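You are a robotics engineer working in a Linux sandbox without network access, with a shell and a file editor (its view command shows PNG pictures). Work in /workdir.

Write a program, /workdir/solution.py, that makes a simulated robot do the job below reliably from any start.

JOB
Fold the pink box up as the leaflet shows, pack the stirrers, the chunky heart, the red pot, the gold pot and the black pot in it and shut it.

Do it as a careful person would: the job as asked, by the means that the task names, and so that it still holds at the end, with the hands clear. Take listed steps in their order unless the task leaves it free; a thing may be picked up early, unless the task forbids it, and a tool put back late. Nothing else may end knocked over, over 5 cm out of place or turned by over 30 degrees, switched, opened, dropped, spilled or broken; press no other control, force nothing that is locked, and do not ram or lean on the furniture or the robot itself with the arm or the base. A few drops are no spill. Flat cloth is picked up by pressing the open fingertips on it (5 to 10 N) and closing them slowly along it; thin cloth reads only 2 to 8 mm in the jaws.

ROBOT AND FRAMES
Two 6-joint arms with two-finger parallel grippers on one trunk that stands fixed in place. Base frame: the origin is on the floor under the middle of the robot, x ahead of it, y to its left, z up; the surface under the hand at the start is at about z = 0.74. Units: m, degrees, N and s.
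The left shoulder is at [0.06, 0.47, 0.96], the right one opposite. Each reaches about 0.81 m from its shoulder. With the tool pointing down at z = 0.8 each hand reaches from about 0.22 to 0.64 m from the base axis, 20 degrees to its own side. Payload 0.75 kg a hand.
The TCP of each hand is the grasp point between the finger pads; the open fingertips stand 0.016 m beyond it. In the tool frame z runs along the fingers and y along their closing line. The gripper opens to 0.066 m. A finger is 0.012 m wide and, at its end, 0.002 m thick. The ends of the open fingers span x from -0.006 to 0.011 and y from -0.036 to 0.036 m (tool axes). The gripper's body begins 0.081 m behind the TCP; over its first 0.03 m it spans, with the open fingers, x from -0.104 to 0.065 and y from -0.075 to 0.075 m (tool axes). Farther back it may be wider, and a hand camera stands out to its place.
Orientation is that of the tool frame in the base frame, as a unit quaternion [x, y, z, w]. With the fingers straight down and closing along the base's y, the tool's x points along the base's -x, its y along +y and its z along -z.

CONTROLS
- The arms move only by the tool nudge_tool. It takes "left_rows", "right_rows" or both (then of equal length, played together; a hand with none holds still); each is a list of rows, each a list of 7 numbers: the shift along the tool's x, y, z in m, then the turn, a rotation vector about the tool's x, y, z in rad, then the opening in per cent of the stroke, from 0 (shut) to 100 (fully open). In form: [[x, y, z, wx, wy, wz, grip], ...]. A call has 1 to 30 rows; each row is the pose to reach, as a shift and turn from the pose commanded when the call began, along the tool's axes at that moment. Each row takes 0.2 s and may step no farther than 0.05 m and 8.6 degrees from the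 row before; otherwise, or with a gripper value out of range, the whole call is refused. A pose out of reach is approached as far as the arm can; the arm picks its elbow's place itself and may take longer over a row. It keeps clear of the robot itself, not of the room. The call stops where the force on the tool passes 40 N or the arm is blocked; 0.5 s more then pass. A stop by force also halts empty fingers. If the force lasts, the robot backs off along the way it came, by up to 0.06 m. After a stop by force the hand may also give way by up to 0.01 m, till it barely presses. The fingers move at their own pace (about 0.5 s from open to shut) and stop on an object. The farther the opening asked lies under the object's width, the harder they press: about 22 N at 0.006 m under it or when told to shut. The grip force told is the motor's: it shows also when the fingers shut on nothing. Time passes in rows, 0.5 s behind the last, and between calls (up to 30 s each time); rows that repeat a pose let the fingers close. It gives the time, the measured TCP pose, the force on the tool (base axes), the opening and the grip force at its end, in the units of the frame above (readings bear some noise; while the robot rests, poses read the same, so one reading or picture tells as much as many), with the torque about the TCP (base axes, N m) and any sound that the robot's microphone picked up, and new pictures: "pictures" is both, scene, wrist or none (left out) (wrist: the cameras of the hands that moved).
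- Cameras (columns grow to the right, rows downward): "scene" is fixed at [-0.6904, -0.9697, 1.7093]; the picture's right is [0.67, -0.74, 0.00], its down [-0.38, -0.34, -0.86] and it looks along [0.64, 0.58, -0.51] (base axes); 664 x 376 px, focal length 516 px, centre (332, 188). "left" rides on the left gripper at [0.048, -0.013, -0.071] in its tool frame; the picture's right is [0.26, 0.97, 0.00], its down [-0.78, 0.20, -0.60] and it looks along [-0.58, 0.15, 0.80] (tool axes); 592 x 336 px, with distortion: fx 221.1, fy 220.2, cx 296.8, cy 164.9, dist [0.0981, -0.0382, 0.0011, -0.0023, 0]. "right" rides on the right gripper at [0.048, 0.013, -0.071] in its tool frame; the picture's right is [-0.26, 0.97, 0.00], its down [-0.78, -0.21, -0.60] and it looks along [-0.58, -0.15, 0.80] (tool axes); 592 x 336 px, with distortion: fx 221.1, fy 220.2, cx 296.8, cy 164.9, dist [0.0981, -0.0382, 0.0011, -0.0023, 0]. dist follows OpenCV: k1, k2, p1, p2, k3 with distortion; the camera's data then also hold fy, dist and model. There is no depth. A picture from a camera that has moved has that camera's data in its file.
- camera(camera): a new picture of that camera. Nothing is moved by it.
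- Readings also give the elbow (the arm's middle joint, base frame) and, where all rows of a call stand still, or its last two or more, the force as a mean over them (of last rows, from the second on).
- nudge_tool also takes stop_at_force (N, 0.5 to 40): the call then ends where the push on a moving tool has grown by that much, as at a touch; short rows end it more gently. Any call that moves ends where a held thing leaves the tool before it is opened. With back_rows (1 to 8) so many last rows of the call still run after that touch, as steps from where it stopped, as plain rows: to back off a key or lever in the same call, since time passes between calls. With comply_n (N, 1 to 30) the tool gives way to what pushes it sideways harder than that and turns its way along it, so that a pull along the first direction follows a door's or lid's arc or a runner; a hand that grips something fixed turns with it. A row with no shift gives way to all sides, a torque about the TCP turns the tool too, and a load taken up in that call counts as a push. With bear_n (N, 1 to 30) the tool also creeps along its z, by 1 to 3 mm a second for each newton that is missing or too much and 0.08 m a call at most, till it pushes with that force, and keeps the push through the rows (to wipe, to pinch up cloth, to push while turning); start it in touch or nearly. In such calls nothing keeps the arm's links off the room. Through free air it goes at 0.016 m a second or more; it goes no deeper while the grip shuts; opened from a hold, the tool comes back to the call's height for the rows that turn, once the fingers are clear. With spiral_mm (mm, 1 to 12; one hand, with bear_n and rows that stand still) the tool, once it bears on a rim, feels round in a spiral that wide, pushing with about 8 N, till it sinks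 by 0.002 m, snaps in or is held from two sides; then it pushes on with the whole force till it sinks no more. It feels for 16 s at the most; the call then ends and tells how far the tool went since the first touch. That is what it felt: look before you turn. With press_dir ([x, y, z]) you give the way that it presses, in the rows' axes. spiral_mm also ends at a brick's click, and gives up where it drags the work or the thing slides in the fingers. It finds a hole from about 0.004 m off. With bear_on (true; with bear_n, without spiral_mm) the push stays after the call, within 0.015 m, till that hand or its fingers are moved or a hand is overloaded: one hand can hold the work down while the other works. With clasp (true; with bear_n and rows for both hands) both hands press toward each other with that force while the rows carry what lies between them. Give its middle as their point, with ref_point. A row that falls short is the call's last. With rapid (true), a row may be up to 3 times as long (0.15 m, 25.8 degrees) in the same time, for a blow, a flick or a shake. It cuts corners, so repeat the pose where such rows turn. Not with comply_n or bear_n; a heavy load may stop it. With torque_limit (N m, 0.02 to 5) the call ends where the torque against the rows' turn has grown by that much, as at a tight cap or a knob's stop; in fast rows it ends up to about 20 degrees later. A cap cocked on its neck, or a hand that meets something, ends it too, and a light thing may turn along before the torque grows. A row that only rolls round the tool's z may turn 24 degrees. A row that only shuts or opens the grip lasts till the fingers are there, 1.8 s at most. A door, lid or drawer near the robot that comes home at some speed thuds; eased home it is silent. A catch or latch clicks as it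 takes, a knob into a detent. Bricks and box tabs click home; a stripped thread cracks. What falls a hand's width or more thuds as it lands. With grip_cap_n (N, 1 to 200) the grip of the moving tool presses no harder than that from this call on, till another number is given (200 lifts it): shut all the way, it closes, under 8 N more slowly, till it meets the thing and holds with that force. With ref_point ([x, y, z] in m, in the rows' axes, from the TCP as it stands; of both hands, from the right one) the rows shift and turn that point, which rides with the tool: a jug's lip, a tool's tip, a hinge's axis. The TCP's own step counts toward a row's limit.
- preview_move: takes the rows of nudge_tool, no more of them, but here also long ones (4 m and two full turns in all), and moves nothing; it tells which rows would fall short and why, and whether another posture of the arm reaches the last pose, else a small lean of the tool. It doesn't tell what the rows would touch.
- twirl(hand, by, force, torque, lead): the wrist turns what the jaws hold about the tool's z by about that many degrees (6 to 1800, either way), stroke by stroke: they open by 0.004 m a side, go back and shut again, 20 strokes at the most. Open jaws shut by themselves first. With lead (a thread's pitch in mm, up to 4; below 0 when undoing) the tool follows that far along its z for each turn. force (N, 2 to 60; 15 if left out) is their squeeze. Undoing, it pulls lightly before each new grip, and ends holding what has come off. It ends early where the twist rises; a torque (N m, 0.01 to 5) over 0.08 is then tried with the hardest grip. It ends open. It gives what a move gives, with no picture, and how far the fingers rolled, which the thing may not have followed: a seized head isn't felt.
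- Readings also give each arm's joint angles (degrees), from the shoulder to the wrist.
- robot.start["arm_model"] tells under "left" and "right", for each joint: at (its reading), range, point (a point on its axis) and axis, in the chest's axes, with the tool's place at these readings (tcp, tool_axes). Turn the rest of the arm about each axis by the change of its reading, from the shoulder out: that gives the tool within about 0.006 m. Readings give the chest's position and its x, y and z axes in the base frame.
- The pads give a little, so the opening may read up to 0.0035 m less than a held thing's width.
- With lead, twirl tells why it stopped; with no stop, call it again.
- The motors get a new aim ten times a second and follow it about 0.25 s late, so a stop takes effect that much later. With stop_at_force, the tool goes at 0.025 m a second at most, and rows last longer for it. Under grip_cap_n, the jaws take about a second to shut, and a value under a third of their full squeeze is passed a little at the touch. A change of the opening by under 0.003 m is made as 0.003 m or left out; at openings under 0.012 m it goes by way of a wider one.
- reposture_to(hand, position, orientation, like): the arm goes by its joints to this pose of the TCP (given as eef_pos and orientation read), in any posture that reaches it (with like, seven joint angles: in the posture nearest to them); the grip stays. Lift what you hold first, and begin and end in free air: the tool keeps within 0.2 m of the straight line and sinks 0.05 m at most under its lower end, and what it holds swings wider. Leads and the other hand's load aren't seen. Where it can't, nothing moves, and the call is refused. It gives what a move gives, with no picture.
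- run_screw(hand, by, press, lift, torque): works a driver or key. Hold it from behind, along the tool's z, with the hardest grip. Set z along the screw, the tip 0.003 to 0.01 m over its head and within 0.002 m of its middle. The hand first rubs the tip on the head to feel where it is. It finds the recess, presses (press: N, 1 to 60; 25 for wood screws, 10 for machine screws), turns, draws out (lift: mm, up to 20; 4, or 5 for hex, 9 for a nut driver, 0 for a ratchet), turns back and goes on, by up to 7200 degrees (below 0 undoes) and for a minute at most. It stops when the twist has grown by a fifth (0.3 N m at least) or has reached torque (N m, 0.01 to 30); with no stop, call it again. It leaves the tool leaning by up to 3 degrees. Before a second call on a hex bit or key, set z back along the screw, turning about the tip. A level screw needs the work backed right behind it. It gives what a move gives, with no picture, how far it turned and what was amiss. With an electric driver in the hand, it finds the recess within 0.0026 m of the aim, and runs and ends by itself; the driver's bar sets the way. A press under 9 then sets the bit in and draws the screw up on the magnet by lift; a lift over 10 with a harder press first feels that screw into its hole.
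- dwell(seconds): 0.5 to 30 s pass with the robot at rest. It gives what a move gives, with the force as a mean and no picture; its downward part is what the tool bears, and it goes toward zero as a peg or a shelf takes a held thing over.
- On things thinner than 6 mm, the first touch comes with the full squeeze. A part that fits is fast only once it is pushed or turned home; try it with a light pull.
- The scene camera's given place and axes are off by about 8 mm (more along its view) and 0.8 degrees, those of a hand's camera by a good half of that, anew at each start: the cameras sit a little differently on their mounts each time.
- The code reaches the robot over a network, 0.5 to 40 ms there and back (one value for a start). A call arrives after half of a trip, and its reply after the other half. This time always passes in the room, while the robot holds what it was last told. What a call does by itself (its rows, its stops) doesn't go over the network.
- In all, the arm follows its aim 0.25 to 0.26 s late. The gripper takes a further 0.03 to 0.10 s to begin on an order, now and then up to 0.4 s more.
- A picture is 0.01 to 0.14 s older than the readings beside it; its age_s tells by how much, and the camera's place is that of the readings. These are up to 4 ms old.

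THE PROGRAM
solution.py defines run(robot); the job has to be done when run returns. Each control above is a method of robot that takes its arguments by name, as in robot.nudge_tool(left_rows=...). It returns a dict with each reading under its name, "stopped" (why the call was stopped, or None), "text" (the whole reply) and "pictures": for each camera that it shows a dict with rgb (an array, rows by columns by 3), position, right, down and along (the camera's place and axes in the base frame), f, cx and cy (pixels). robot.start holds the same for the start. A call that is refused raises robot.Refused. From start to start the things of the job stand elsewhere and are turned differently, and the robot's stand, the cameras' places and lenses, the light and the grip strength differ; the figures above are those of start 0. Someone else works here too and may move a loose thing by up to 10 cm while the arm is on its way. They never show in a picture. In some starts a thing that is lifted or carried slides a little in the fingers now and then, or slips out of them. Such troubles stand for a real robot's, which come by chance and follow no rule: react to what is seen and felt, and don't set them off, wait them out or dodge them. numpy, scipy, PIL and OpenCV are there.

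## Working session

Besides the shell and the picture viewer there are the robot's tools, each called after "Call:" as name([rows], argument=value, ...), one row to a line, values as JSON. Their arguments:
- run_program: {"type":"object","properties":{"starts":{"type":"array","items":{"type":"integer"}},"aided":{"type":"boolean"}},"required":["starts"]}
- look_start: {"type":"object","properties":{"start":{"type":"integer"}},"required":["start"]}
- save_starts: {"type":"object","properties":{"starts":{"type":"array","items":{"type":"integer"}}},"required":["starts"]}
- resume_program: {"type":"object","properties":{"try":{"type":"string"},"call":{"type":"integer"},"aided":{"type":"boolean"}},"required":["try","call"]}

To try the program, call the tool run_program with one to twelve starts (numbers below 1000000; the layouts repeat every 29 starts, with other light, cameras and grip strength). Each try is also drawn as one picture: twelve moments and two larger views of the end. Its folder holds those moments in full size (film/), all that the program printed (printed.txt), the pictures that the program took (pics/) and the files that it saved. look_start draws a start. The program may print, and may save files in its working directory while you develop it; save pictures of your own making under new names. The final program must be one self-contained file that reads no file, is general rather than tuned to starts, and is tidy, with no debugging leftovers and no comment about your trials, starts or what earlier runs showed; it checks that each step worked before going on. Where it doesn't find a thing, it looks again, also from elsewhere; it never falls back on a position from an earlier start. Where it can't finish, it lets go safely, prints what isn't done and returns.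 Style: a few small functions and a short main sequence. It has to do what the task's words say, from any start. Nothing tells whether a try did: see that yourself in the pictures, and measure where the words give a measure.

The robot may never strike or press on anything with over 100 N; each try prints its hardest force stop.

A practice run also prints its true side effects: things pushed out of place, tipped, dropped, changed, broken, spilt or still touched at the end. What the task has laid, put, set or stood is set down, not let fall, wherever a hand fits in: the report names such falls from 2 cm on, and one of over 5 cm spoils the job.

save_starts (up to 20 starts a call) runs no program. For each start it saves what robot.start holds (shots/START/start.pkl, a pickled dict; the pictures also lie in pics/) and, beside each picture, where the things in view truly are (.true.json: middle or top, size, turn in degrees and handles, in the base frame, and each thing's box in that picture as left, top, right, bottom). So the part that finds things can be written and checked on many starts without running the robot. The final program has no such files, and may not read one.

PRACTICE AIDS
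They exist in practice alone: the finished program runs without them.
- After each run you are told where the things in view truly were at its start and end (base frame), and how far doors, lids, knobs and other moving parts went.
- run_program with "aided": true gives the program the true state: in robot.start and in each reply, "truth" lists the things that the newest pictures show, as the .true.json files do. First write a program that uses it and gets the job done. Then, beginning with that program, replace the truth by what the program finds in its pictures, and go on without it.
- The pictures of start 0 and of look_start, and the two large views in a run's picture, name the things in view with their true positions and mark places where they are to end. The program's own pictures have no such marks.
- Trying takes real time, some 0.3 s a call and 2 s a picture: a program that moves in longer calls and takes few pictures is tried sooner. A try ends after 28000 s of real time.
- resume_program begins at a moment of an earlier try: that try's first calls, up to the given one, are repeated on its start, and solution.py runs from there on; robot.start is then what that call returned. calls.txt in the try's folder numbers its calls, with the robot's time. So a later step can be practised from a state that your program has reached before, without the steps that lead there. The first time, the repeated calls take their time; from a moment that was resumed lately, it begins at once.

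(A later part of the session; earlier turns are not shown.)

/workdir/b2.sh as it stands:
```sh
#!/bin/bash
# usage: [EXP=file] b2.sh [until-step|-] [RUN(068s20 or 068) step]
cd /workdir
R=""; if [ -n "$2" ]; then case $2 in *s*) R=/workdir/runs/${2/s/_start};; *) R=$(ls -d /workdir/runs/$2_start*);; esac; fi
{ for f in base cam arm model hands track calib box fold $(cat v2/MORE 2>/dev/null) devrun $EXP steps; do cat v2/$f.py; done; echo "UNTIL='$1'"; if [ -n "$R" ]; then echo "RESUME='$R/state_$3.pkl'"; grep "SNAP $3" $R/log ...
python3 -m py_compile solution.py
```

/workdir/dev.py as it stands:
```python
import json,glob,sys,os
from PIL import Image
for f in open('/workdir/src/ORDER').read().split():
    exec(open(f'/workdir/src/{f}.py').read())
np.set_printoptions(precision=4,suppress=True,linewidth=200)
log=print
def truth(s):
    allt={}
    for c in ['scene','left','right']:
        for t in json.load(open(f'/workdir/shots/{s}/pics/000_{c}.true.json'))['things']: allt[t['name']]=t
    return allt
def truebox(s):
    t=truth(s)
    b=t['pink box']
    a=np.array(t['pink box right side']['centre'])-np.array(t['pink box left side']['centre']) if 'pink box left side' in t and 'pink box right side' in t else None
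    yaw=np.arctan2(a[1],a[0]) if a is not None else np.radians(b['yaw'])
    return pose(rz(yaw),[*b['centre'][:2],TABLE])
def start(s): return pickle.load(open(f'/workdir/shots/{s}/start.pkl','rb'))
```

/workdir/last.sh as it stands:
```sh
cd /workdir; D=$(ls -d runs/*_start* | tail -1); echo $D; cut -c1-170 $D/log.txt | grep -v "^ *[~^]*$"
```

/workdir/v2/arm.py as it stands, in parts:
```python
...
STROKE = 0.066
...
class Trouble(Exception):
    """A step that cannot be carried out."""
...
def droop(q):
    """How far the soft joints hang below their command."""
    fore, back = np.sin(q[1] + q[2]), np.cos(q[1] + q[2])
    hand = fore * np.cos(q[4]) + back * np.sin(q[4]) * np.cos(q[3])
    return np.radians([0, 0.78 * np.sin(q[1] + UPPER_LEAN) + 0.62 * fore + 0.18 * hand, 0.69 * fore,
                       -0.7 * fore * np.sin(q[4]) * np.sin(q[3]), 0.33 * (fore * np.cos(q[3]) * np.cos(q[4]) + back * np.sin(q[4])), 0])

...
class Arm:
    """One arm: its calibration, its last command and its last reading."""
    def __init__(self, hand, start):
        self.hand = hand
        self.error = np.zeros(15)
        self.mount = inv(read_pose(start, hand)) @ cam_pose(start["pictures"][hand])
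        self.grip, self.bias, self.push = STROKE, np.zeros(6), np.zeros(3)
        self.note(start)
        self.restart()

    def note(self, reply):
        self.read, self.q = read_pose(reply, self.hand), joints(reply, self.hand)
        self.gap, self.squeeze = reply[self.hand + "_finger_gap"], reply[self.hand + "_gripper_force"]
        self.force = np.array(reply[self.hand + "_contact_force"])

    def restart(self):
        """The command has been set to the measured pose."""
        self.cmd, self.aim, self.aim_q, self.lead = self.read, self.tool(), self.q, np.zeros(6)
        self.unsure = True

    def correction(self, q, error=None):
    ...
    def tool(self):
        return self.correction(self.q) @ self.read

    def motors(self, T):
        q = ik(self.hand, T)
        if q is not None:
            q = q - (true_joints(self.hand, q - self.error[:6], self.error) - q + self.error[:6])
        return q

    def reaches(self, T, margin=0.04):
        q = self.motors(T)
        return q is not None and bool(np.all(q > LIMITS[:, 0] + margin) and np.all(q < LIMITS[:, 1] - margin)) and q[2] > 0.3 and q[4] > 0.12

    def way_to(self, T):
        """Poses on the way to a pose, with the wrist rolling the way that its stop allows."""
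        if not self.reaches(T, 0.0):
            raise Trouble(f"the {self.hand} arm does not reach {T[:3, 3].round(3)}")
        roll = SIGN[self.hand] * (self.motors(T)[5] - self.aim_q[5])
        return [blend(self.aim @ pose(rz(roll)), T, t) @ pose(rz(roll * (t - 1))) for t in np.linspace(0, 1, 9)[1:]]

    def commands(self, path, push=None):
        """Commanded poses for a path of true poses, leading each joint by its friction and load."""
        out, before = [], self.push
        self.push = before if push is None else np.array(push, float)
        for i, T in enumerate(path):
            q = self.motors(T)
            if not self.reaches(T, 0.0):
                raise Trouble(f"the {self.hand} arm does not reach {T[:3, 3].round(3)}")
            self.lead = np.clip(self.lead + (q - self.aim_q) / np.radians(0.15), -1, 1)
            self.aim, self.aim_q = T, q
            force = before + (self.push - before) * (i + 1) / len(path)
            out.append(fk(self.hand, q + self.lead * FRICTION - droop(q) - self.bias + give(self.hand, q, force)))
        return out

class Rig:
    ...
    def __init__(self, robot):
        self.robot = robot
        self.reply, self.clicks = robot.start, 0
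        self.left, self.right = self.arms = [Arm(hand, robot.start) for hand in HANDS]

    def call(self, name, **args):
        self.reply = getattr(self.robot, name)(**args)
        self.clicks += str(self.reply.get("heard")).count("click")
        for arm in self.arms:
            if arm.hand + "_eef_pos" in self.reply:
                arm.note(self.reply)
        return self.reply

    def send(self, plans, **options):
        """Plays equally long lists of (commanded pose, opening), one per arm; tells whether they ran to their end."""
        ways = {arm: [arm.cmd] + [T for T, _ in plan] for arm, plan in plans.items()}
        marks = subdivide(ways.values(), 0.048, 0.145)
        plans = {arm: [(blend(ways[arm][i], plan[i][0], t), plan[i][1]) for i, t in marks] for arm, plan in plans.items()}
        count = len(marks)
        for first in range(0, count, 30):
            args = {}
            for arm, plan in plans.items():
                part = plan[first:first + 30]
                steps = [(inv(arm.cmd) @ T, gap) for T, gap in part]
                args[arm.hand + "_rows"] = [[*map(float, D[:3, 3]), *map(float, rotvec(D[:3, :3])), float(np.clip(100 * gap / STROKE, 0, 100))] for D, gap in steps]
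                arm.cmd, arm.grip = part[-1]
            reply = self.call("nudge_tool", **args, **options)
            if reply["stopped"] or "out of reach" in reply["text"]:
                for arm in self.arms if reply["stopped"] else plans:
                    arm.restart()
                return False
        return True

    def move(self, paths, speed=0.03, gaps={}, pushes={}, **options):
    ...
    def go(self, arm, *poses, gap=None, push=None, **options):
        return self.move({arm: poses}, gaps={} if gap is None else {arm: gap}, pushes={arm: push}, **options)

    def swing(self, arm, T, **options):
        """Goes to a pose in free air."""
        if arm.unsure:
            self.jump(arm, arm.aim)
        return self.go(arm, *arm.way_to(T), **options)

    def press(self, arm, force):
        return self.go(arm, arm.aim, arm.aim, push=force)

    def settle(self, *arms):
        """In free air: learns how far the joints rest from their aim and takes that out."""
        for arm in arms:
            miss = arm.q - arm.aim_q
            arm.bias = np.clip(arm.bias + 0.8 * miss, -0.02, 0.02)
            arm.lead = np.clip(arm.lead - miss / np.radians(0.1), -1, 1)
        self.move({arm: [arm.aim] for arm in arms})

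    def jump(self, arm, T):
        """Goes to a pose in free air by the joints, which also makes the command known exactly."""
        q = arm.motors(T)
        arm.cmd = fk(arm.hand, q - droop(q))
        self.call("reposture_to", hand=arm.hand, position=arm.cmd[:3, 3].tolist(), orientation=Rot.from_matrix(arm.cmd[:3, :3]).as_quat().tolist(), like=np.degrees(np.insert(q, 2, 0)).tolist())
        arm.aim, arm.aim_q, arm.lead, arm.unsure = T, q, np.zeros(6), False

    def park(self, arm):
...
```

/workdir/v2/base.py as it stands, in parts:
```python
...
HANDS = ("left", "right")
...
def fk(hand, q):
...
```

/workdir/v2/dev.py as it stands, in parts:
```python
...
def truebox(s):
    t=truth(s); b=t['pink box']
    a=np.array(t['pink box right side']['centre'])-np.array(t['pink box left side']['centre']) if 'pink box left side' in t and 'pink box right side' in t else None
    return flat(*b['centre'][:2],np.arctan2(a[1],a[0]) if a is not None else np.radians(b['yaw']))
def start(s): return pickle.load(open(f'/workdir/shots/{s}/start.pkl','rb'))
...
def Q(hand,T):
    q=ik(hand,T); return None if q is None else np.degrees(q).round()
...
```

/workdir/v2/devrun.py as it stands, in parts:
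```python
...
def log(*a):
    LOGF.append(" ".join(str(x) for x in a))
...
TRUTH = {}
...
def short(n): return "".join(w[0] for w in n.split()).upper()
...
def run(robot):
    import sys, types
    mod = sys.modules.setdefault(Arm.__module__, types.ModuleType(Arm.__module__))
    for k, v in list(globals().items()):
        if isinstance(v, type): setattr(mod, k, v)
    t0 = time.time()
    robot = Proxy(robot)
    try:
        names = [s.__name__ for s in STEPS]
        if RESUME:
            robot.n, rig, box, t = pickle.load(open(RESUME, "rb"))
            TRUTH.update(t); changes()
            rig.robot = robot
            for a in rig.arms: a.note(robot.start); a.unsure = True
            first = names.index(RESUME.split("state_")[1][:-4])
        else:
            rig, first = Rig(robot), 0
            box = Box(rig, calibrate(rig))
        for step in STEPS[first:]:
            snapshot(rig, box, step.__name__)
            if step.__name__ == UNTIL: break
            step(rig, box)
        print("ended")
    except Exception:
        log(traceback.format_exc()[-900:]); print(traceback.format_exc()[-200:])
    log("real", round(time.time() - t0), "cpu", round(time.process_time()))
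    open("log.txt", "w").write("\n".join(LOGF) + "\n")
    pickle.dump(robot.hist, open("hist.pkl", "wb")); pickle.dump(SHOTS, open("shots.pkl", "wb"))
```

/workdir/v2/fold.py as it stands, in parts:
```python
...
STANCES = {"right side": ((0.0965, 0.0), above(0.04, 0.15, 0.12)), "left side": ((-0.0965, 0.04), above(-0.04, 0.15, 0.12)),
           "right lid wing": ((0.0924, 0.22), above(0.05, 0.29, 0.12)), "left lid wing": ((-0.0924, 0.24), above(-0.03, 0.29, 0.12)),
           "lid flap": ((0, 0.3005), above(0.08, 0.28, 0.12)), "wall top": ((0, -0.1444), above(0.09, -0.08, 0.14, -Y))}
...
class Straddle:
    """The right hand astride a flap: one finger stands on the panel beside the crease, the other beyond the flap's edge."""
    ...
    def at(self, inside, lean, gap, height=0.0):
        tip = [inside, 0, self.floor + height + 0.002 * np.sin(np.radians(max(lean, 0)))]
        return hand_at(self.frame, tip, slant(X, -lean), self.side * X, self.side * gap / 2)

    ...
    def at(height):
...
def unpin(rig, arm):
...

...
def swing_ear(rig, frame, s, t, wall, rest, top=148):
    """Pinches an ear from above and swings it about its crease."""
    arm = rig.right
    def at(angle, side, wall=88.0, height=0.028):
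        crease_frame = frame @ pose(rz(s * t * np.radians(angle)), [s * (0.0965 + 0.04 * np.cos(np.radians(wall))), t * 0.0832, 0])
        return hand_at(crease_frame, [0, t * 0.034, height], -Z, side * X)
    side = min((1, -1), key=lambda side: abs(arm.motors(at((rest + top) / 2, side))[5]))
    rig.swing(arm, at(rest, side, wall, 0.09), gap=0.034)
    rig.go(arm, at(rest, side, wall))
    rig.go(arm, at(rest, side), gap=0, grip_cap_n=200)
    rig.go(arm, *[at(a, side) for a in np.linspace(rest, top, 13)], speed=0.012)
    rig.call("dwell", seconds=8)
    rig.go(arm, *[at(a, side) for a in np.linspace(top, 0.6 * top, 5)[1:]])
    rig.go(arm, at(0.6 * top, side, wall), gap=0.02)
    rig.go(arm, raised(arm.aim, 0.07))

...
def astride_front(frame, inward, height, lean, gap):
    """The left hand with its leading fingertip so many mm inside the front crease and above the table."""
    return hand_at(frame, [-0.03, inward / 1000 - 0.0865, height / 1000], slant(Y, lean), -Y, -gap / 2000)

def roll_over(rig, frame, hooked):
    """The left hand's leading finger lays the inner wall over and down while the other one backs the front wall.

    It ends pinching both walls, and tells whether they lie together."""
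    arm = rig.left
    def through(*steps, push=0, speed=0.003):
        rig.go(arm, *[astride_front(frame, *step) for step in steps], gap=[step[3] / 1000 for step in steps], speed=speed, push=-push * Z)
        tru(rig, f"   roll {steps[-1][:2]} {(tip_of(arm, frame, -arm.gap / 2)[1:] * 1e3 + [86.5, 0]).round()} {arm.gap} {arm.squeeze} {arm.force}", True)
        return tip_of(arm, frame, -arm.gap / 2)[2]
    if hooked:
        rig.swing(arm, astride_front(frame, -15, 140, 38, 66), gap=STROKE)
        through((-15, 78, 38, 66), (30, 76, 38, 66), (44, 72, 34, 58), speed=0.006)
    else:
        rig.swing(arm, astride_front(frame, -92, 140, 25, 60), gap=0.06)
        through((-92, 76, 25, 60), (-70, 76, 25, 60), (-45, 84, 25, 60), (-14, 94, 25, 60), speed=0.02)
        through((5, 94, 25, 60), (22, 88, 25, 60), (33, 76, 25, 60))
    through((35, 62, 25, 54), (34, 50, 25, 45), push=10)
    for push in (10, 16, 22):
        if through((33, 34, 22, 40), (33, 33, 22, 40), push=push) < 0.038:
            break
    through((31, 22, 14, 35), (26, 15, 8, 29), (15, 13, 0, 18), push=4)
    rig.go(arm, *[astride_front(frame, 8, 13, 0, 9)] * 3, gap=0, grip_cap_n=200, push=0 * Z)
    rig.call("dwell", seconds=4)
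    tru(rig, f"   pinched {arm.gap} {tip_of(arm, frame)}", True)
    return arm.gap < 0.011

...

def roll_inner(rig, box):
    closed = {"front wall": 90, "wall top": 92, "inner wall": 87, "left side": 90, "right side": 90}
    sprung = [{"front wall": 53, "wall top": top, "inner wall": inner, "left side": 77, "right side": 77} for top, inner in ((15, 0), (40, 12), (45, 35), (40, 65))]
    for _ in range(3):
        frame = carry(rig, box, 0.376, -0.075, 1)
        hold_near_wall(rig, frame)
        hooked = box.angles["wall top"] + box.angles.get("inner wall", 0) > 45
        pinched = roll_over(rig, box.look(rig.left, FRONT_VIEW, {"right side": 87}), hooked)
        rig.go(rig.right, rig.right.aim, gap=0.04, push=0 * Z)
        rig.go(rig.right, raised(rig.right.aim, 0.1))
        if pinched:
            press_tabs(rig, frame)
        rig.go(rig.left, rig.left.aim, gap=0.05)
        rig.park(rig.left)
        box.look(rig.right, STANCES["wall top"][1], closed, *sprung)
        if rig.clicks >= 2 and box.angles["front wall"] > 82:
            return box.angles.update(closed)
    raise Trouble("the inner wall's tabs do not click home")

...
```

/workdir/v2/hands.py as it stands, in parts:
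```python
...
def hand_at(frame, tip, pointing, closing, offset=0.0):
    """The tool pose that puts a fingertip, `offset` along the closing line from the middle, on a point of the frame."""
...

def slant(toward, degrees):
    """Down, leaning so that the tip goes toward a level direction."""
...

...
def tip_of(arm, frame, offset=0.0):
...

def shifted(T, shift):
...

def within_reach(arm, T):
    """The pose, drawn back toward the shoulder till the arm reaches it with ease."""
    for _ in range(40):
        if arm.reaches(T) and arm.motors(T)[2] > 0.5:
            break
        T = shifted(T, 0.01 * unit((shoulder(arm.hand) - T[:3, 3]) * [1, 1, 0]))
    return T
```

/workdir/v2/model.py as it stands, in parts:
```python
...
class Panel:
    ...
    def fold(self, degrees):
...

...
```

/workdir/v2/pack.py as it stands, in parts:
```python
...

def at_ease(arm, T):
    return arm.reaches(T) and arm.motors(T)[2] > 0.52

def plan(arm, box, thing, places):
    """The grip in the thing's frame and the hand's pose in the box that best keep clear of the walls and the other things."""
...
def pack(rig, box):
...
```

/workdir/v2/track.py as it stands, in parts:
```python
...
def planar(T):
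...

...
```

```bash
cd /workdir; python3 tmp/k1.py | cut -c1-150
```

```text
068s20 308 (15, 27, 20)
068s20 310 (15, 27, 20)
068s20 312 (15, 27, 20)
068s20 314 (20, 22, 12)
068s20 320 (25, 22, 5)
068s20 322 (25, 22, 5)
068s1 284 (22, 29, 20)
068s1 286 (31, 22, 1)
068s1 289 (34, 22, 4)
068s1 291 (34, 22, 4)
-0.03 [53. 61. 45. -0. 74. 53.]
   0.075 15 22 X [(27, 22, 2), (28, 22, 4), (26, 22, 12)] 21 [ 69.  34.  94. -29.  32.   4.]
   0.075 15 22 -X [(27, 22, 8), (28, 22, 10), (29, 22, 17)] 19 [  69.   34.   96.  -30.   31. -175.]
   0.075 15 22 X+Y [(29, 22, 2), (30, 22, 4), (31, 22, 5)] 11 [ 70.  34.  94. -29.  32. -44.]
   0.075 15 22 -X+Y [(30, 22, 8), (34, 22, 10), (23, 22, 22)] 2 [  69.   34.   96.  -30.   31. -131.]
   0.075 15 22 -X-Y [(29, 22, 8), (30, 22, 10), (31, 22, 11)] 38 [ 69.  34.  95. -29.  31. 135.]
   0.075 25 22 X [(28, 22, 2), (31, 22, 4), (35, 22, 5)] 18 [ 68.  31. 103. -40.  17.  18.]
   0.075 25 22 -X [(28, 22, 8), (31, 22, 10), (35, 22, 11)] 17 [  67.   31.  105.  -42.   16. -159.]
   0.075 25 22 X+Y [(30, 22, 2), (32, 22, 4), (34, 22, 5)] 13 [ 68.  31. 103. -41.  17. -30.]
   0.075 25 22 X-Y [(25, 27, 20), (33, 27, 20), (25, 22, 20)] 41 [ 67.  31. 103. -39.  17.  57.]
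   0.075 25 22 -X+Y [(31, 22, 8), (37, 22, 9), (26, 22, 22)] 6 [  68.   31.  105.  -43.   16. -119.]
   0.075 25 22 -X-Y [(30, 22, 8), (32, 22, 10), (34, 22, 11)] 36 [ 67.  31. 104. -41.  16. 149.]
   0.075 0 25 X [(28, 22, 2), (28, 22, 4), (26, 22, 12)] 15 [ 73.  42.  78. -29.  55.  -1.]
   0.075 0 25 -X [(28, 22, 8), (28, 22, 10), (26, 22, 17)] 15 [ 72.  41.  81. -30.  54. 179.]
   0.075 0 25 X+Y [(31, 22, 2), (33, 22, 4), (31, 22, 22)] -2 [ 73.  42.  79. -30.  55. -49.]
   0.075 0 25 -X+Y [(31, 22, 8), (33, 22, 10), (30, 22, 22)] -2 [  73.   41.   81.  -30.   54. -133.]
   0.075 0 25 -X-Y [(31, 22, 8), (33, 22, 10), (34, 22, 21)] 34 [ 72.  41.  80. -30.  55. 131.]
-0.05 [51. 66. 36. -0. 78. 51.]
   0.075 15 22 X [(47, 30, 20), (47, 22, 4), (41, 22, 12)] 21 [ 69.  34.  94. -29.  32.   4.]
   0.075 15 22 -X [(47, 22, 8), (47, 22, 10), (43, 22, 17)] 19 [  69.   34.   96.  -30.   31. -175.]
   0.075 15 22 Y [(54, 22, 1), (43, 22, 22), (33, 22, 22)] -12 [ 70.  34.  95. -30.  32. -90.]
   0.075 15 22 -Y [(31, 27, 21), (38, 27, 21), (25, 22, 21)] 27 [ 69.  34.  94. -29.  32.  88.]
   0.075 15 22 X+Y [(49, 22, 2), (50, 22, 4), (51, 22, 5)] 11 [ 70.  34.  94. -29.  32. -44.]
   0.075 15 22 X-Y [(23, 28, 20), (33, 28, 20), (36, 22, 20)] 39 [ 69.  34.  94. -29.  32.  47.]
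   0.075 15 22 -X+Y [(50, 22, 8), (52, 22, 22), (42, 22, 22)] 2 [  69.   34.   96.  -30.   31. -131.]
   0.075 15 22 -X-Y [(49, 22, 8), (50, 22, 10), (50, 22, 17)] 38 [ 69.  34.  95. -29.  31. 135.]
   0.075 25 22 X [(48, 22, 2), (50, 22, 4), (49, 22, 12)] 18 [ 68.  31. 103. -40.  17.  18.]
   0.075 25 22 -X [(48, 22, 8), (50, 22, 10), (52, 22, 17)] 17 [  67.   31.  105.  -42.   16. -159.]
   0.075 25 22 Y [(54, 22, 1), (47, 22, 22), (38, 22, 22)] -14 [ 68.  31. 104. -42.  16. -79.]
   0.075 25 22 -Y [(44, 27, 21), (46, 24, 21), (31, 22, 21)] 26 [ 67.  31. 103. -39.  16.  97.]
   0.075 25 22 X+Y [(49, 22, 2), (51, 22, 4), (54, 22, 5)] 13 [ 68.  31. 103. -41.  17. -30.]
   0.075 25 22 X-Y [(38, 28, 20), (46, 28, 20), (39, 22, 20)] 41 [ 67.  31. 103. -39.  17.  57.]
   0.075 25 22 -X+Y [(50, 22, 8), (54, 22, 22), (45, 22, 22)] 6 [  68.   31.  105.  -43.   16. -119.]
   0.075 25 22 -X-Y [(49, 22, 8), (51, 22, 10), (51, 22, 17)] 36 [ 67.  31. 104. -41.  16. 149.]
   0.075 25 12 X [(40, 29, 20), (39, 22, 5), (30, 22, 12)] 39 [ 63.  32.  99.   1.  21. -25.]
   0.075 25 12 -X [(41, 22, 9), (39, 22, 11), (34, 22, 17)] 38 [ 63.  31. 101.   1.  20. 154.]
   0.075 25 12 X+Y [(43, 22, 3), (41, 22, 4), (35, 22, 12)] 39 [ 64.  32.  99.   0.  21. -69.]
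   0.075 25 12 -X+Y [(45, 22, 9), (38, 22, 22), (27, 22, 22)] 21 [  63.   31.  101.    1.   20. -165.]
   0.075 25 12 -X-Y [(43, 22, 9), (41, 22, 10), (31, 22, 17)] 51 [ 63.  32. 100.   2.  20. 108.]
   0.075 0 25 X [(48, 31, 20), (48, 22, 4), (43, 22, 12)] 15 [ 73.  42.  78. -29.  55.  -1.]
   0.075 0 25 -X [(48, 22, 8), (48, 22, 10), (43, 22, 17)] 15 [ 72.  41.  81. -30.  54. 179.]
   0.075 0 25 Y [(55, 22, 1), (45, 22, 22), (34, 22, 22)] -15 [ 73.  41.  80. -30.  55. -90.]
   0.075 0 25 X+Y [(48, 30, 12), (53, 22, 3), (49, 22, 22)] -2 [ 73.  42.  79. -30.  55. -49.]
   0.075 0 25 -X+Y [(51, 22, 8), (53, 22, 9), (48, 22, 22)] -2 [  73.   41.   81.  -30.   54. -133.]
   0.075 0 25 -X-Y [(44, 29, 17), (53, 22, 9), (46, 22, 21)] 34 [ 72.  41.  80. -30.  55. 131.]
```

```bash
cd /workdir; cp -r v2 tmp/v2_068; python3 - <<'EOF'
import re
p='v2/arm.py'; s=open(p).read()
s=s.replace('''        self.cmd, self.aim, self.aim_q, self.lead = self.read, self.tool(), self.q, np.zeros(6)
        self.unsure = True
''','''        self.cmd, self.aim, self.aim_q, self.lead = self.read, self.tool(), self.q, np.zeros(6)
''')
s=s.replace('''                for arm in self.arms if reply["stopped"] else plans:
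                    arm.restart()
                return False
        return True
''','''                self.regain(plans)
                return False
        return True

    def regain(self, moved=()):
        """After a stop the commands are not known: sets them anew where the hands stand. A hand that held still pushes again."""
        for arm in self.arms:
            arm.restart()
            with suppress(self.robot.Refused, Trouble):
                self.jump(arm, arm.aim)
        for arm in moved:
            arm.push = np.zeros(3)
        for arm in self.arms:
            if arm.push.any():
                self.press(arm, arm.push)
''')
s=s.replace('''        if arm.unsure:
            self.jump(arm, arm.aim)
        return self.go(arm, *arm.way_to(T), **options)''','''        return self.go(arm, *arm.way_to(T), **options)''')
a=s.index('    def settle('); b=s.index('    def jump(')
s=s[:a]+s[b:]
s=s.replace('''        q = arm.motors(T)
        arm.cmd = fk(arm.hand, q - droop(q))
        self.call("reposture_to", hand=arm.hand, position=arm.cmd[:3, 3].tolist(), orientation=Rot.from_matrix(arm.cmd[:3, :3]).as_quat().tolist(), like=np.degrees(np.insert(q, 2, 0)).tolist())
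        arm.aim, arm.aim_q, arm.lead, arm.unsure = T, q, np.zeros(6), False
''','''        cmd = fk(arm.hand, arm.q - droop(arm.q))
        self.call("reposture_to", hand=arm.hand, position=cmd[:3, 3].tolist(), orientation=Rot.from_matrix(cmd[:3, :3]).as_quat().tolist(), like=np.degrees(np.insert(arm.q, 2, 0)).tolist())
        arm.cmd = cmd
''')
s=s.replace('''    def jump(self, arm, T):
        """Goes to a pose in free air by the joints, which also makes the command known exactly."""''','''    def hold(self, arm):
        """Commands the joints to stay where they are, which makes the command known exactly."""''')
s=s.replace('''            with suppress(self.robot.Refused, Trouble):
                self.jump(arm, arm.aim)''','''            with suppress(self.robot.Refused):
                self.hold(arm)''')
s=s.replace('self.grip, self.bias, self.push = STROKE, np.zeros(6), np.zeros(3)','self.grip, self.push = STROKE, np.zeros(3)').replace(' - self.bias','')
s=s.replace('''        self.left, self.right = self.arms = [Arm(hand, robot.start) for hand in HANDS]
''','''        self.left, self.right = self.arms = [Arm(hand, robot.start) for hand in HANDS]
        self.regain()
''')
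open(p,'w').write(s)
p='v2/base.py'; s=open(p).read()
s='from contextlib import suppress\n\n'+s
open(p,'w').write(s)
p='v2/devrun.py'; s=open(p).read()
s=s.replace("for a in rig.arms: a.note(robot.start); a.unsure = True","for a in rig.arms: a.note(robot.start)\n            rig.regain()")
open(p,'w').write(s)
p='v2/pack.py'; s=open(p).read()
e='''def at_ease(arm, T):
    return arm.reaches(T) and arm.motors(T)[2] > 0.52

'''
s=s.replace(e,''); open(p,'w').write(s)
p='v2/hands.py'; s=open(p).read()
s=s.replace('def within_reach',e+'def within_reach').replace('if arm.reaches(T) and arm.motors(T)[2] > 0.5:','if at_ease(arm, T):')
open(p,'w').write(s)
p='v2/fold.py'; s=open(p).read()
s=s.replace('return hand_at(frame, [-0.03, inward','return hand_at(frame, [-0.045, inward')
s=s.replace('''        rig.go(arm, *[astride_front(frame, *step) for step in steps], gap=[step[3] / 1000 for step in steps], speed=speed, push=-push * Z)
''','''        for step in steps:
            any(rig.go(arm, astride_front(frame, *step), gap=[step[3] / 1000], speed=speed, push=-push * Z) for _ in range(3))
''')
s=s.replace("gap=0, grip_cap_n=200, push=0 * Z)\n    rig.call(\"dwell\", seconds=4)","gap=0, grip_cap_n=200)\n    rig.call(\"dwell\", seconds=4)")
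open(p,'w').write(s)
EOF
grep -n "jump\|unsure" v2/*.py
cat > v2/e1.py <<'EOF'

def st(rig, frame, tag):
    l, r = rig.arms
    T = {k: TRUTH[k]["now"] for k in ("front wall", "wall top", "inner wall", "left side", "right side")}
    log(f"[{rig.robot.n}]", tag, " ".join(f"{short(k)}{v:.0f}" for k, v in T.items()), "t", TRUTH["pink box"]["tilt"], "L", (tip_of(l, frame) * 1e3).round(), round(l.gap * 1e3, 1), l.squeeze, "R", (tip_of(r, frame) * 1e3).round(1), r.force[2])
def press_tabs(rig, frame):
    left, right = rig.arms
    def top(height):
        return hand_at(frame, [0.075, -0.080, height], slant(-Y, 15) + slant(-X, 22) + Z, X)
    st(rig, frame, "start")
    rig.swing(right, top(0.08), gap=0)
    rig.go(right, top(0.062), push=0 * Z)
    st(rig, frame, "above")
    hold = left.aim
    rig.go(left, *[hold] * 3, gap=0.012)
    st(rig, frame, "loose")
    rig.go(right, top(0.056), speed=0.004)
    for force in (8, 16, 24, 30):
        rig.go(right, *[top(0.055)] * 4, push=-force * Z)
        st(rig, frame, f"press {force}")
    for gap in (0.016, 0.013, 0.010, 0):
        rig.go(left, *[shifted(hold, frame[:3, 1] * max(gap - 0.01, 0) / 2)] * 4, gap=gap)
        st(rig, frame, f"gap {gap}")
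    rig.go(left, *[left.aim] * 8, gap=0.02)
    st(rig, frame, "free")
    unpin(rig, right)
    raise Trouble("end")
EOF
EXP=e1 ./b2.sh crease_lid 068s20 roll_inner
```

```text
== SNAP roll_inner 279
```

Call:
resume_program(try="068_start20", call=279, aided=true)

```text
start 20: the program ran to its end; ended at 683 s after 61 calls; force stops 1, the hardest at 40 N; side effects: none; picture: runs/069_start20/film.png
truly, at the start (base frame, m): pink box middle [0.382, -0.135, 0.741], turned 173.0 degrees; stirrers middle [0.476, 0.175, 0.748], turned -93.0 degrees; pink box inside top [0.382, -0.137, 0.743], turned 173.0 degrees; chunky heart middle [0.579, 0.203, 0.749], turned -89.0 degrees; red pot middle [0.386, 0.18, 0.755], turned -136.0 degrees; gold pot middle [0.303, 0.199, 0.755], turned -81.0 degrees; black pot middle [0.461, 0.333, 0.755], turned 150.0 degrees; pink box right front ear middle [0.276, -0.008, 0.741], turned to -0.0 degrees (shut 90.0, open 0.0); pink box right side middle [0.261, -0.12, 0.741], turned to 0.0 degrees (shut 90.0, open 0.0); pink box front wall middle [0.397, -0.024, 0.741], turned to -0.0 degrees (shut 90.0, open 0.0); pink box wall top middle [0.4, 0.005, 0.741], turned to -0.0 degrees (shut 90.0, open 0.0); pink box inner wall middle [0.404, 0.033, 0.741], turned to -0.0 degrees (shut 90.0, open 0.0); pink box right back ear middle [0.247, -0.23, 0.741], turned to 0.0 degrees (shut 90.0, open 0.0); pink box back wall middle [0.368, -0.246, 0.741], turned to -0.0 degrees (shut 90.0, open 0.0); pink box left front ear middle [0.518, -0.039, 0.741], turned to -0.0 degrees (shut 90.0, open 0.0); pink box left side middle [0.504, -0.15, 0.741], turned to 0.0 degrees (shut 90.0, open 0.0)
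truly, at the end (base frame, m): pink box middle [0.379, -0.074, 0.741], turned 178.0 degrees; stirrers middle [0.476, 0.175, 0.748], turned -93.0 degrees; pink box inside top [0.379, -0.076, 0.743], turned 178.0 degrees; chunky heart middle [0.579, 0.203, 0.749], turned -89.0 degrees; red pot middle [0.386, 0.18, 0.755], turned -136.0 degrees; gold pot middle [0.303, 0.199, 0.755], turned -81.0 degrees; black pot middle [0.461, 0.333, 0.755], turned 150.0 degrees; pink box left front ear middle [0.448, 0.008, 0.768], turned to 89.6 degrees (shut 90.0, open 0.0); pink box front wall middle [0.381, 0.013, 0.767], turned to 89.5 degrees (shut 90.0, open 0.0); pink box inner wall middle [0.381, 0.006, 0.768], turned to 97.3 degrees (shut 90.0, open 0.0); pink box wall top middle [0.381, 0.01, 0.793], turned to 81.8 degrees (shut 90.0, open 0.0); pink box left side middle [0.476, -0.077, 0.767], turned to 88.9 degrees (shut 90.0, open 0.0); pink box right front ear middle [0.313, 0.011, 0.768], turned to 89.6 degrees (shut 90.0, open 0.0); pink box right side middle [0.282, -0.071, 0.767], turned to 88.9 degrees (shut 90.0, open 0.0); pink box left back ear middle [0.445, -0.161, 0.768], turned to 85.0 degrees (shut 90.0, open 0.0); pink box back wall middle [0.376, -0.186, 0.741], turned to 0.0 degrees (shut 90.0, open 0.0)
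truly, parts that move: pink box right front ear turns from 90 (shut) to 0 (open) degrees: -0 at the start, -0.5 to 147.4 on the way, 89.6 at the end; pink box right side turns from 90 (shut) to 0 (open) degrees: 0 at the start, 0 to 127.8 on the way, 88.9 at the end; pink box front wall turns from 90 (shut) to 0 (open) degrees: -0 at the start, -1.8 to 90.9 on the way, 89.5 at the end; pink box wall top turns from 90 (shut) to 0 (open) degrees: -0 at the start, -0.1 to 81.8 on the way, 81.8 at the end; pink box inner wall turns from 90 (shut) to 0 (open) degrees: -0 at the start, -0.9 to 122.2 on the way, 97.3 at the end; pink box right back ear turns from 90 (shut) to 0 (open) degrees: 0 at the start, 0 to 148.2 on the way, 87.5 at the end; pink box back wall turns from 90 (shut) to 0 (open) degrees: -0 at the start, -2 to 0.5 on the way, 0 at the end; pink box left front ear turns from 90 (shut) to 0 (open) degrees: -0 at the start, -1.3 to 146.9 on the way, 89.6 at the end
^^^
  File "solution.py", line 983, in roll_inner
    press_tabs(rig, frame)
    ~~~~~~~~~~^^^^^^^^^^^^
  File "solution.py", line 1410, in press_tabs
    raise Trouble("end")
<run_path>.Trouble: end
```

```bash
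cd /workdir; ./last.sh
```

```text
runs/069_start20
== SNAP roll_inner 281
[283] #0r 0.87 [ 359 -203  181] [-1  3  1] 
[291] #1r 0.87 [377 -73 180] [-3  4  1] 
[298] #2l 0.75 [379 -74 180] [-1  2  1] RS:87/86
[303]    roll (-14, 94) [-16.  95.] 0.06 0.1 [-10.   10.4   0.7] FW=76 
[306]    roll (33, 76) [32. 80.] 0.0597 0.1 [-10.9  13.3   5.1] FW=91 IW=12 LFE=97 RFE=93 WT=42 
[308]    roll (34, 50) [31. 45.] 0.0456 1.0 [-0.9  2.3  6.5] FW=88 IW=76 LFE=90 LS=83 RFE=89 
[310]    roll (33, 33) [31. 29.] 0.0408 2.1 [-7.7  8.4  7. ] IW=99 WT=39 
STOP 313 stopped in row 6 (left hand): the held thing left the tool; the commanded pose is now the 
[317]    roll (15, 13) [16. 13.] 0.0183 1.9 [ 0.3 -0.4  1.3] FW=90 IW=122 LS=87 WT=45 
[319]    pinched 0.0081 [-0.0448 -0.0835  0.0112] WT=59 
[321] start FW90 WT59 IW120 LS88 RS88 t 0 L [-45. -83.  10.] 8.1 31.0 R [ 98.   38.7 121.8] -5.9
[324] above FW90 WT59 IW120 LS88 RS88 t 0 L [-45. -83.  10.] 8.1 30.6 R [ 76.4 -80.7  62. ] 3.2
[325] loose FW90 WT54 IW120 LS88 RS88 t 0 L [-44. -84.  11.] 12.9 2.6 R [ 77.3 -80.6  60.5] 2.3
STOP 327 stopped in row 4 (left hand): the held thing left the tool; the commanded pose is now the 
[330] press 8 FW90 WT58 IW120 LS88 RS88 t 0 L [-43. -87.   8.] 10.5 3.1 R [ 77.2 -80.2  56.7] -0.8
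[331] press 16 FW90 WT60 IW116 LS88 RS88 t 0 L [-44. -87.   8.] 13.5 0.8 R [ 76.9 -80.8  55.7] 16.8
[332] press 24 FW90 WT69 IW108 LS88 RS88 t 0 L [-43. -86.   8.] 12.0 0.7 R [ 76.6 -79.5  54.8] 22.3
[333] press 30 FW90 WT69 IW108 LS88 RS88 t 0 L [-44. -86.   8.] 12.0 1.2 R [ 76.4 -79.3  54.7] 27.4
[334] gap 0.016 FW90 WT69 IW108 LS88 RS88 t 0 L [-45. -83.   8.] 16.2 1.2 R [ 76.4 -79.3  54.7] 28.0
[335] gap 0.013 FW90 WT69 IW108 LS88 RS88 t 0 L [-45. -84.   3.] 13.2 0.1 R [ 76.4 -79.2  54.7] 27.6
[336] gap 0.01 FW90 WT69 IW108 LS88 RS88 t 0 L [-44. -84.   3.] 12.0 6.0 R [ 76.4 -79.2  54.7] 28.6
[337] gap 0 FW90 WT72 IW108 LS88 RS88 t 0 L [-45. -86.   4.] 8.4 22.2 R [ 76.9 -78.9  54.6] 26.8
HEARD 338 click, click
[338] free FW90 WT82 IW97 LS89 RS89 t 0 L [-45. -86.   3.] 19.5 0.0 R [ 77.1 -78.4  53.6] 25.7
Traceback (most recent call last):
  File "solution.py", line 1377, in run
    step(rig, box)
  File "solution.py", line 983, in roll_inner
    press_tabs(rig, frame)
  File "solution.py", line 1410, in press_tabs
    raise Trouble("end")
<run_path>.Trouble: end
real 37 cpu 2
```

```bash
cd /workdir; python3 - <<'EOF'
p='v2/arm.py'; s=open(p).read()
s=s.replace('''    def swing(self''','''    def insist(self, arm, T, rows=1, **options):
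        """Goes to a pose and stays there for some rows, also if sliding contact ends the call on the way."""
        return any(self.go(arm, *[T] * rows, **options) for _ in range(3))

    def swing(self''')
open(p,'w').write(s)
p='v2/fold.py'; s=open(p).read()
s=s.replace('''any(rig.go(arm, astride_front(frame, *step), gap=[step[3] / 1000], speed=speed, push=-push * Z) for _ in range(3))''','''rig.insist(arm, astride_front(frame, *step), gap=[step[3] / 1000], speed=speed, push=-push * Z)''')
s=s.replace('''rig.go(arm, *[astride_front(frame, 8, 13, 0, 9)] * 3, gap=0, grip_cap_n=200)''','''rig.insist(arm, astride_front(frame, 8, 13, 0, 9), 3, gap=0, grip_cap_n=200, push=0 * Z)''')
a=s.index('def press_tabs'); b=s.index('def roll_inner')
s=s[:a]+'''def press_tabs(rig, frame):
    """The right hand presses on the double wall while the left one's pinch slides the tabs over their slots, till both click."""
    left, right = rig.arms
    pinch = left.aim
    def top(height):
        return hand_at(frame, [0.075, -0.08, height], slant(-Y, 15) + slant(-X, 22) + Z, X)
    rig.swing(right, top(0.08), gap=0)
    for _ in range(4):
        rig.insist(right, top(0.062), push=0 * Z)
        rig.insist(left, pinch, 3, gap=0.013)
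        st(rig, frame, "loose")
        for force in (4, 16, 30):
            rig.insist(right, top(0.055), 4, push=-force * Z)
        st(rig, frame, "pressed")
        for gap in (0, 0.014):
            rig.insist(left, pinch, 5, gap=gap)
            st(rig, frame, f"gap {gap}")
        if rig.clicks >= 2:
            rig.insist(left, pinch, gap=0.02)
            rig.insist(right, top(0.053), 4, push=-33 * Z)
            st(rig, frame, "free")
            rig.call("dwell", seconds=5)
            st(rig, frame, "dwelt")
            break
    unpin(rig, right)

'''+s[b:]
open(p,'w').write(s)
s=open('v2/e1.py').read()
open('v2/devrun.py','a').write(s[:s.index('def press_tabs')].lstrip('\n').replace('    l, r = rig.arms\n','    l, r = rig.arms\n    if "wall top" not in TRUTH: return\n'))
EOF
./b2.sh crease_lid 068s20 roll_inner
```

```text
== SNAP roll_inner 279
```

Call:
resume_program(try="068_start20", call=279, aided=true)

```text
start 20: the program ran to its end; ended at 694 s after 65 calls; force stops 0; side effects: none; picture: runs/070_start20/film.png
truly, at the start (base frame, m): pink box middle [0.382, -0.135, 0.741], turned 173.0 degrees; stirrers middle [0.476, 0.175, 0.748], turned -93.0 degrees; pink box inside top [0.382, -0.137, 0.743], turned 173.0 degrees; chunky heart middle [0.579, 0.203, 0.749], turned -89.0 degrees; red pot middle [0.386, 0.18, 0.755], turned -136.0 degrees; gold pot middle [0.303, 0.199, 0.755], turned -81.0 degrees; black pot middle [0.461, 0.333, 0.755], turned 150.0 degrees; pink box right front ear middle [0.276, -0.008, 0.741], turned to -0.0 degrees (shut 90.0, open 0.0); pink box right side middle [0.261, -0.12, 0.741], turned to 0.0 degrees (shut 90.0, open 0.0); pink box front wall middle [0.397, -0.024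, 0.741], turned to -0.0 degrees (shut 90.0, open 0.0); pink box wall top middle [0.4, 0.005, 0.741], turned to -0.0 degrees (shut 90.0, open 0.0); pink box inner wall middle [0.404, 0.033, 0.741], turned to -0.0 degrees (shut 90.0, open 0.0); pink box right back ear middle [0.247, -0.23, 0.741], turned to 0.0 degrees (shut 90.0, open 0.0); pink box back wall middle [0.368, -0.246, 0.741], turned to -0.0 degrees (shut 90.0, open 0.0); pink box left front ear middle [0.518, -0.039, 0.741], turned to -0.0 degrees (shut 90.0, open 0.0); pink box left side middle [0.504, -0.15, 0.741], turned to 0.0 degrees (shut 90.0, open 0.0)
truly, at the end (base frame, m): pink box middle [0.38, -0.078, 0.741], turned 179.0 degrees; stirrers middle [0.476, 0.175, 0.748], turned -93.0 degrees; pink box inside top [0.38, -0.08, 0.743], turned 179.0 degrees; chunky heart middle [0.579, 0.203, 0.749], turned -89.0 degrees; red pot middle [0.386, 0.18, 0.755], turned -136.0 degrees; gold pot middle [0.303, 0.199, 0.755], turned -81.0 degrees; black pot middle [0.461, 0.333, 0.755], turned 150.0 degrees; pink box right front ear middle [0.314, 0.007, 0.767], turned to 89.6 degrees (shut 90.0, open 0.0); pink box wall top middle [0.381, 0.006, 0.792], turned to 91.7 degrees (shut 90.0, open 0.0); pink box right side middle [0.283, -0.076, 0.767], turned to 89.6 degrees (shut 90.0, open 0.0); pink box inner wall middle [0.381, 0.002, 0.767], turned to 87.5 degrees (shut 90.0, open 0.0); pink box front wall middle [0.381, 0.009, 0.767], turned to 89.4 degrees (shut 90.0, open 0.0); pink box left front ear middle [0.449, 0.005, 0.767], turned to 89.6 degrees (shut 90.0, open 0.0); pink box right back ear middle [0.311, -0.161, 0.767], turned to 87.5 degrees (shut 90.0, open 0.0); pink box left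 side middle [0.477, -0.079, 0.767], turned to 89.6 degrees (shut 90.0, open 0.0); pink box left back ear middle [0.447, -0.164, 0.767], turned to 85.0 degrees (shut 90.0, open 0.0)
truly, parts that move: pink box right front ear turns from 90 (shut) to 0 (open) degrees: -0 at the start, -0 to 92.3 on the way, 89.6 at the end; pink box right side turns from 90 (shut) to 0 (open) degrees: 0 at the start, 0 to 90 on the way, 89.6 at the end; pink box front wall turns from 90 (shut) to 0 (open) degrees: -0 at the start, -0 to 90.6 on the way, 89.4 at the end; pink box wall top turns from 90 (shut) to 0 (open) degrees: -0 at the start, -0 to 92.9 on the way, 91.7 at the end; pink box inner wall turns from 90 (shut) to 0 (open) degrees: -0 at the start, -0 to 122 on the way, 87.5 at the end; pink box right back ear turns from 90 (shut) to 0 (open) degrees: 0 at the start, 0 to 87.7 on the way, 87.5 at the end; pink box back wall turns from 90 (shut) to 0 (open) degrees: -0 at the start, -0 to 0.5 on the way, -0 at the end; pink box left front ear turns from 90 (shut) to 0 (open) degrees: -0 at the start, -0 to 96.7 on the way, 89.6 at the end
ended
```

```bash
cd /workdir; ./last.sh
```

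```text
runs/070_start20
== SNAP roll_inner 281
[283] #0r 0.87 [ 359 -203  181] [-1  3  1] 
[291] #1r 0.87 [378 -74 180] [-2  3  1] 
[298] #2l 0.74 [378 -75 180] [0 2 1] RS:88/86
[303]    roll (-14, 94) [-16.  96.] 0.06 0.0 [-10.   10.2   1.8] FW=76 
[306]    roll (33, 76) [32. 80.] 0.0597 0.0 [-10.3  13.3   5.1] FW=91 IW=12 LFE=97 RFE=92 WT=42 
[308]    roll (34, 50) [31. 46.] 0.045 2.0 [-4.2  4.5  8.1] FW=87 IW=80 LFE=89 LS=83 RFE=89 WT=37 
[310]    roll (33, 33) [31. 31.] 0.0399 1.5 [ 2.  -1.8  7.4] FW=90 IW=98 
STOP 313 stopped in row 6 (left hand): the held thing left the tool; the commanded pose is now the 
STOP 317 stopped in row 1 (left hand): the held thing left the tool; the commanded pose is now the 
[321]    roll (15, 13) [17. 12.] 0.0183 3.0 [-3.9  3.2 -0.7] IW=122 LS=87 WT=45 t1
[323]    pinched 0.0081 [-0.0433 -0.0839  0.0106] WT=59 
[329] loose FW90 WT54 IW121 LS88 RS88 t 0 L [-43. -84.  11.] 12.3 3.6 R [ 76.1 -79.5  64.4] 4.3
[332] pressed FW90 WT69 IW108 LS88 RS88 t 0 L [-43. -84.  11.] 11.4 1.4 R [ 75.5 -78.3  55.6] 26.4
[333] gap 0 FW90 WT71 IW109 LS88 RS88 t 0 L [-43. -84.  11.] 8.4 27.7 R [ 75.6 -77.9  55.3] 28.2
HEARD 334 click, click
[334] gap 0.014 FW91 WT81 IW98 LS89 RS89 t 0 L [-43. -86.  11.] 14.4 0.1 R [ 75.6 -77.   54.4] 27.4
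[336] free FW91 WT87 IW94 LS89 RS89 t 0 L [-44. -85.  12.] 20.4 0.0 R [ 75.8 -76.6  53.5] 30.9
[337] dwelt FW90 WT93 IW88 LS90 RS90 t 0 L [-44. -85.  13.] 20.4 0.1 R [ 76.2 -76.   52.9] 31.7
[344] #3r 0.85 [377 -73 180] [-3  5  1] RS:90/90 LS:90/90 WT:96/92 FW:88/89 IW:90/88
== SNAP crease_lid 344
real 41 cpu 3
```

```bash
cd /workdir; sed -i 's/\[0.075, -0.08, height\], slant(-Y, 15)/[0.075, -0.081, height], slant(-Y, 11)/' v2/fold.py; cat tmp/cov.py | head -30; cat > tmp/r1.py <<'EOF'
exec(open('v2/dev.py').read())
class R: pass
for s in range(29):
    st=start(s); rig=R(); rig.left,rig.right=Arm('left',st),Arm('right',st); F=truebox(s); arm=rig.right
    out=f"{s:2d} {(planar(F)*[1e3,1e3,57.3]).round().astype(int)}"
    for name in ('right side','left side'):
        o=[]
        for y in (0,0.04,0.07):
            STANCES[name]=((STANCES[name][0][0],y),STANCES[name][1])
            h=Straddle(rig,F,name)
            qs=[Q('right',T) for T in (h.at(0.009,0,STROKE,0.075),h.at(0.009,-2.5,STROKE),h.at(0.009,44,0.045))]
            o.append('/'.join('--' if q is None else f"{q[2]:.0f}" for q in qs)+f" x{h.at(0.009,0,STROKE)[0,3]*1e3:.0f}")
        out+=' | '+' '.join(f"{x:16s}" for x in o)
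    print(out)
EOF
python3 tmp/r1.py
```

```text
exec(open('v2/dev.py').read()); load('hands')
ST=pickle.load(open('shots/0/start.pkl','rb')); ARMS={h:Arm(h,ST) for h in HANDS}
def cov(hand,tool,A,names,work,occl=None):
    arm=ARMS[hand]; v=View(ST['pictures'][hand],arm); cam=tool@arm.mount
    Ts=frames(A); o,p,al,ac,cut=visible_edges(Ts,cam[:3,3],1/221); P=placed(Ts[o],p)
    keep=np.intersect1d(np.unique(np.c_[v.pixels(cam,P)//3,p[:,2]],axis=0,return_index=True)[1],np.flatnonzero(v.shows(cam,P)))
    o,p,al,ac,P=o[keep],p[keep],al[keep],ac[keep],P[keep]
    xy,n,_=cross_lines(v,cam,P,al,ac,1)
    ns=[k for k in PANELS if k in names or A.get(k)]
    sp=np.r_[.01,.01,.06,CAMERA_SPREAD,[15 if k in names else 2 for k in ns]]
    def st(x): return inv(slid(np.eye(4),x))@cam@twist(x[3:9]),{**A,**{k:A.get(k,0)+a for k,a in zip(ns,x[9:])}}
    def r(x):
        T,B=st(x); return (v.pixels(T,placed(frames(B)[o],p))*n).sum(1)
    def out(x):
        T,B=st(x); return np.r_[apply(T@inv(cam),work)*1e3,[B[k] for k in names]]
    E=np.diag(sp)*1e-3; z=np.zeros(len(sp))
    J=np.column_stack([(r(e)-r(z))*1e3 for e in E]); G=np.column_stack([(out(e)-out(z))*1e3 for e in E])
    C=np.linalg.inv(J.T@J/1.5**2+np.eye(len(sp)))
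    return len(o),np.sqrt(np.diag(G@C@G.T))
TRAY={'front wall':90,'wall top':92,'inner wall':87,**{f'{s} side':90 for s in SIDE.values()},**{f'{s} {e} ear':88 for s in SIDE.values() for e in END.values()}}
def best(hand,poses,states,names,work,n=5):
    res=[]
    for key,T in poses.items():
        cs=[cov(hand,T,A,names,work) for A in states]; m=np.max([c[1] for c in cs],0)
        res.append((np.linalg.norm(m[:2])+m[2]*.5+m[3:].sum()*.4,key,min(c[0] for c in cs),m.round(1)))
    res.sort(key=lambda r:r[0]); print(names,work)
    for r in res[:n]: print('  ',*r[1:])
if __name__=='__main__':
  for s in (-1,1):
    nm=f'{SIDE[s]} side'
 0 [397 -73 157] | 77/79/64 x288    90/92/78 x272    98/100/87 x260   | 47/47/75 x509    65/65/88 x493    74/74/96 x481   
 1 [335 -96 198] | 113/116/78 x219  119/123/84 x232  124/127/89 x241  | 49/47/100 x448   58/57/107 x461   64/62/111 x470  
 2 [ 379 -100  153] | 85/87/77 x273    97/99/89 x255    105/107/97 x242  | 65/66/85 x489    78/79/96 x471    87/87/104 x457  
 3 [400 -47 162] | 73/75/53 x286    86/88/69 x274    95/97/78 x265    | 18/16/68 x516    50/50/81 x504    62/62/90 x495   
 4 [428 -74 180] | 88/91/46 x307    97/100/60 x308   104/107/68 x308  | --/--/75 x548    --/--/85 x549    33/30/92 x549   
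 5 [396 -75 148] | 72/73/68 x295    85/87/82 x275    94/95/91 x259    | 57/57/73 x501    72/73/86 x480    82/82/95 x464   
 6 [418 -27 179] | 75/79/21 x298    87/90/48 x297    94/97/59 x296    | --/--/62 x539    --/--/75 x538    --/--/83 x537   
 7 [ 414 -136  170] | 99/102/73 x296   109/111/83 x289  115/118/89 x284  | 48/47/91 x533    62/61/100 x527   69/68/106 x522  
 8 [330 -60 152] | 79/80/79 x225    91/92/91 x207    99/101/99 x193   | 71/72/82 x438    84/84/94 x420    92/93/102 x406  
 9 [ 447 -141  158] | 88/90/67 x337    99/101/79 x322   107/109/87 x310  | 44/43/82 x560    61/60/93 x545    70/69/101 x533  
10 [ 427 -152  175] | 103/106/72 x307  112/115/81 x304  117/120/87 x301  | 43/41/92 x547    56/55/101 x544   64/62/106 x541  
11 [345 -37 166] | 80/82/65 x229    92/94/78 x219    100/102/87 x212  | 46/46/76 x463    63/63/89 x453    73/73/97 x446   
12 [ 416 -146  198] | 113/116/70 x300  117/121/75 x313  120/124/78 x322  | 28/21/97 x529    40/36/102 x542   45/42/104 x551  
13 [ 393 -103  192] | 105/109/66 x274  112/116/74 x283  117/120/79 x289  | 19/--/91 x510    41/38/98 x518    49/46/103 x525  
14 [429 -71 184] | 89/92/43 x309    98/101/57 x312   104/107/65 x314  | --/--/75 x549    --/--/84 x552    --/--/90 x554   
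15 [ 293 -137  152] | 103/105/103 x188 113/114/113 x170 120/121/120 x156 | 96/97/106 x401   106/106/116 x382 112/113/123 x368
16 [ 366 -132  168] | 104/106/84 x249  113/115/94 x241  120/122/101 x234 | 67/67/98 x485    78/78/107 x476   85/84/114 x470  
17 [ 367 -120  163] | 98/100/83 x253   108/110/93 x241  115/117/100 x232 | 67/67/94 x483    79/79/104 x472   86/86/111 x463  
18 [ 412 -142  191] | 110/113/71 x293  116/120/78 x300  120/124/82 x306  | 35/31/96 x530    47/45/102 x537   53/51/106 x543  
19 [397 -94 152] | 80/82/72 x292    92/94/84 x274    101/102/93 x260  | 58/59/79 x505    73/73/92 x487    82/82/100 x473  
20 [ 382 -135  173] | 105/107/80 x263  114/117/90 x258  120/123/96 x254  | 59/58/97 x502    70/70/106 x497   77/76/112 x494  
21 [367 -62 190] | 98/101/61 x248   106/109/71 x254  112/115/77 x259  | --/--/85 x485    39/36/94 x492    49/47/100 x497  
22 [432 -62 183] | 86/89/37 x311    95/98/54 x314    101/105/62 x315  | --/--/71 x552    --/--/81 x554    --/--/88 x556   
23 [323 -31 198] | 99/102/60 x207   107/110/70 x220  112/115/76 x229  | --/--/86 x436    34/31/94 x449    46/43/99 x458   
24 [ 445 -126  177] | 96/99/59 x325    104/108/69 x323  110/113/76 x321  | --/--/83 x566    36/33/92 x564    47/45/98 x562   
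25 [377 -43 190] | 92/96/50 x258    101/104/63 x265  107/110/70 x270  | --/--/79 x495    --/--/88 x502    34/30/94 x507   
26 [392 -74 196] | 100/104/56 x275  107/111/65 x286  112/115/71 x294  | --/--/85 x507    --/--/92 x518    31/26/97 x526   
27 [ 392 -148  147] | 92/93/86 x293    103/104/97 x272  110/112/105 x255 | 76/76/92 x495    88/88/103 x473   95/96/111 x456  
28 [ 439 -119  190] | 101/104/56 x320  107/111/65 x326  112/115/70 x331  | --/--/85 x557    --/--/92 x564    29/23/97 x569   
```

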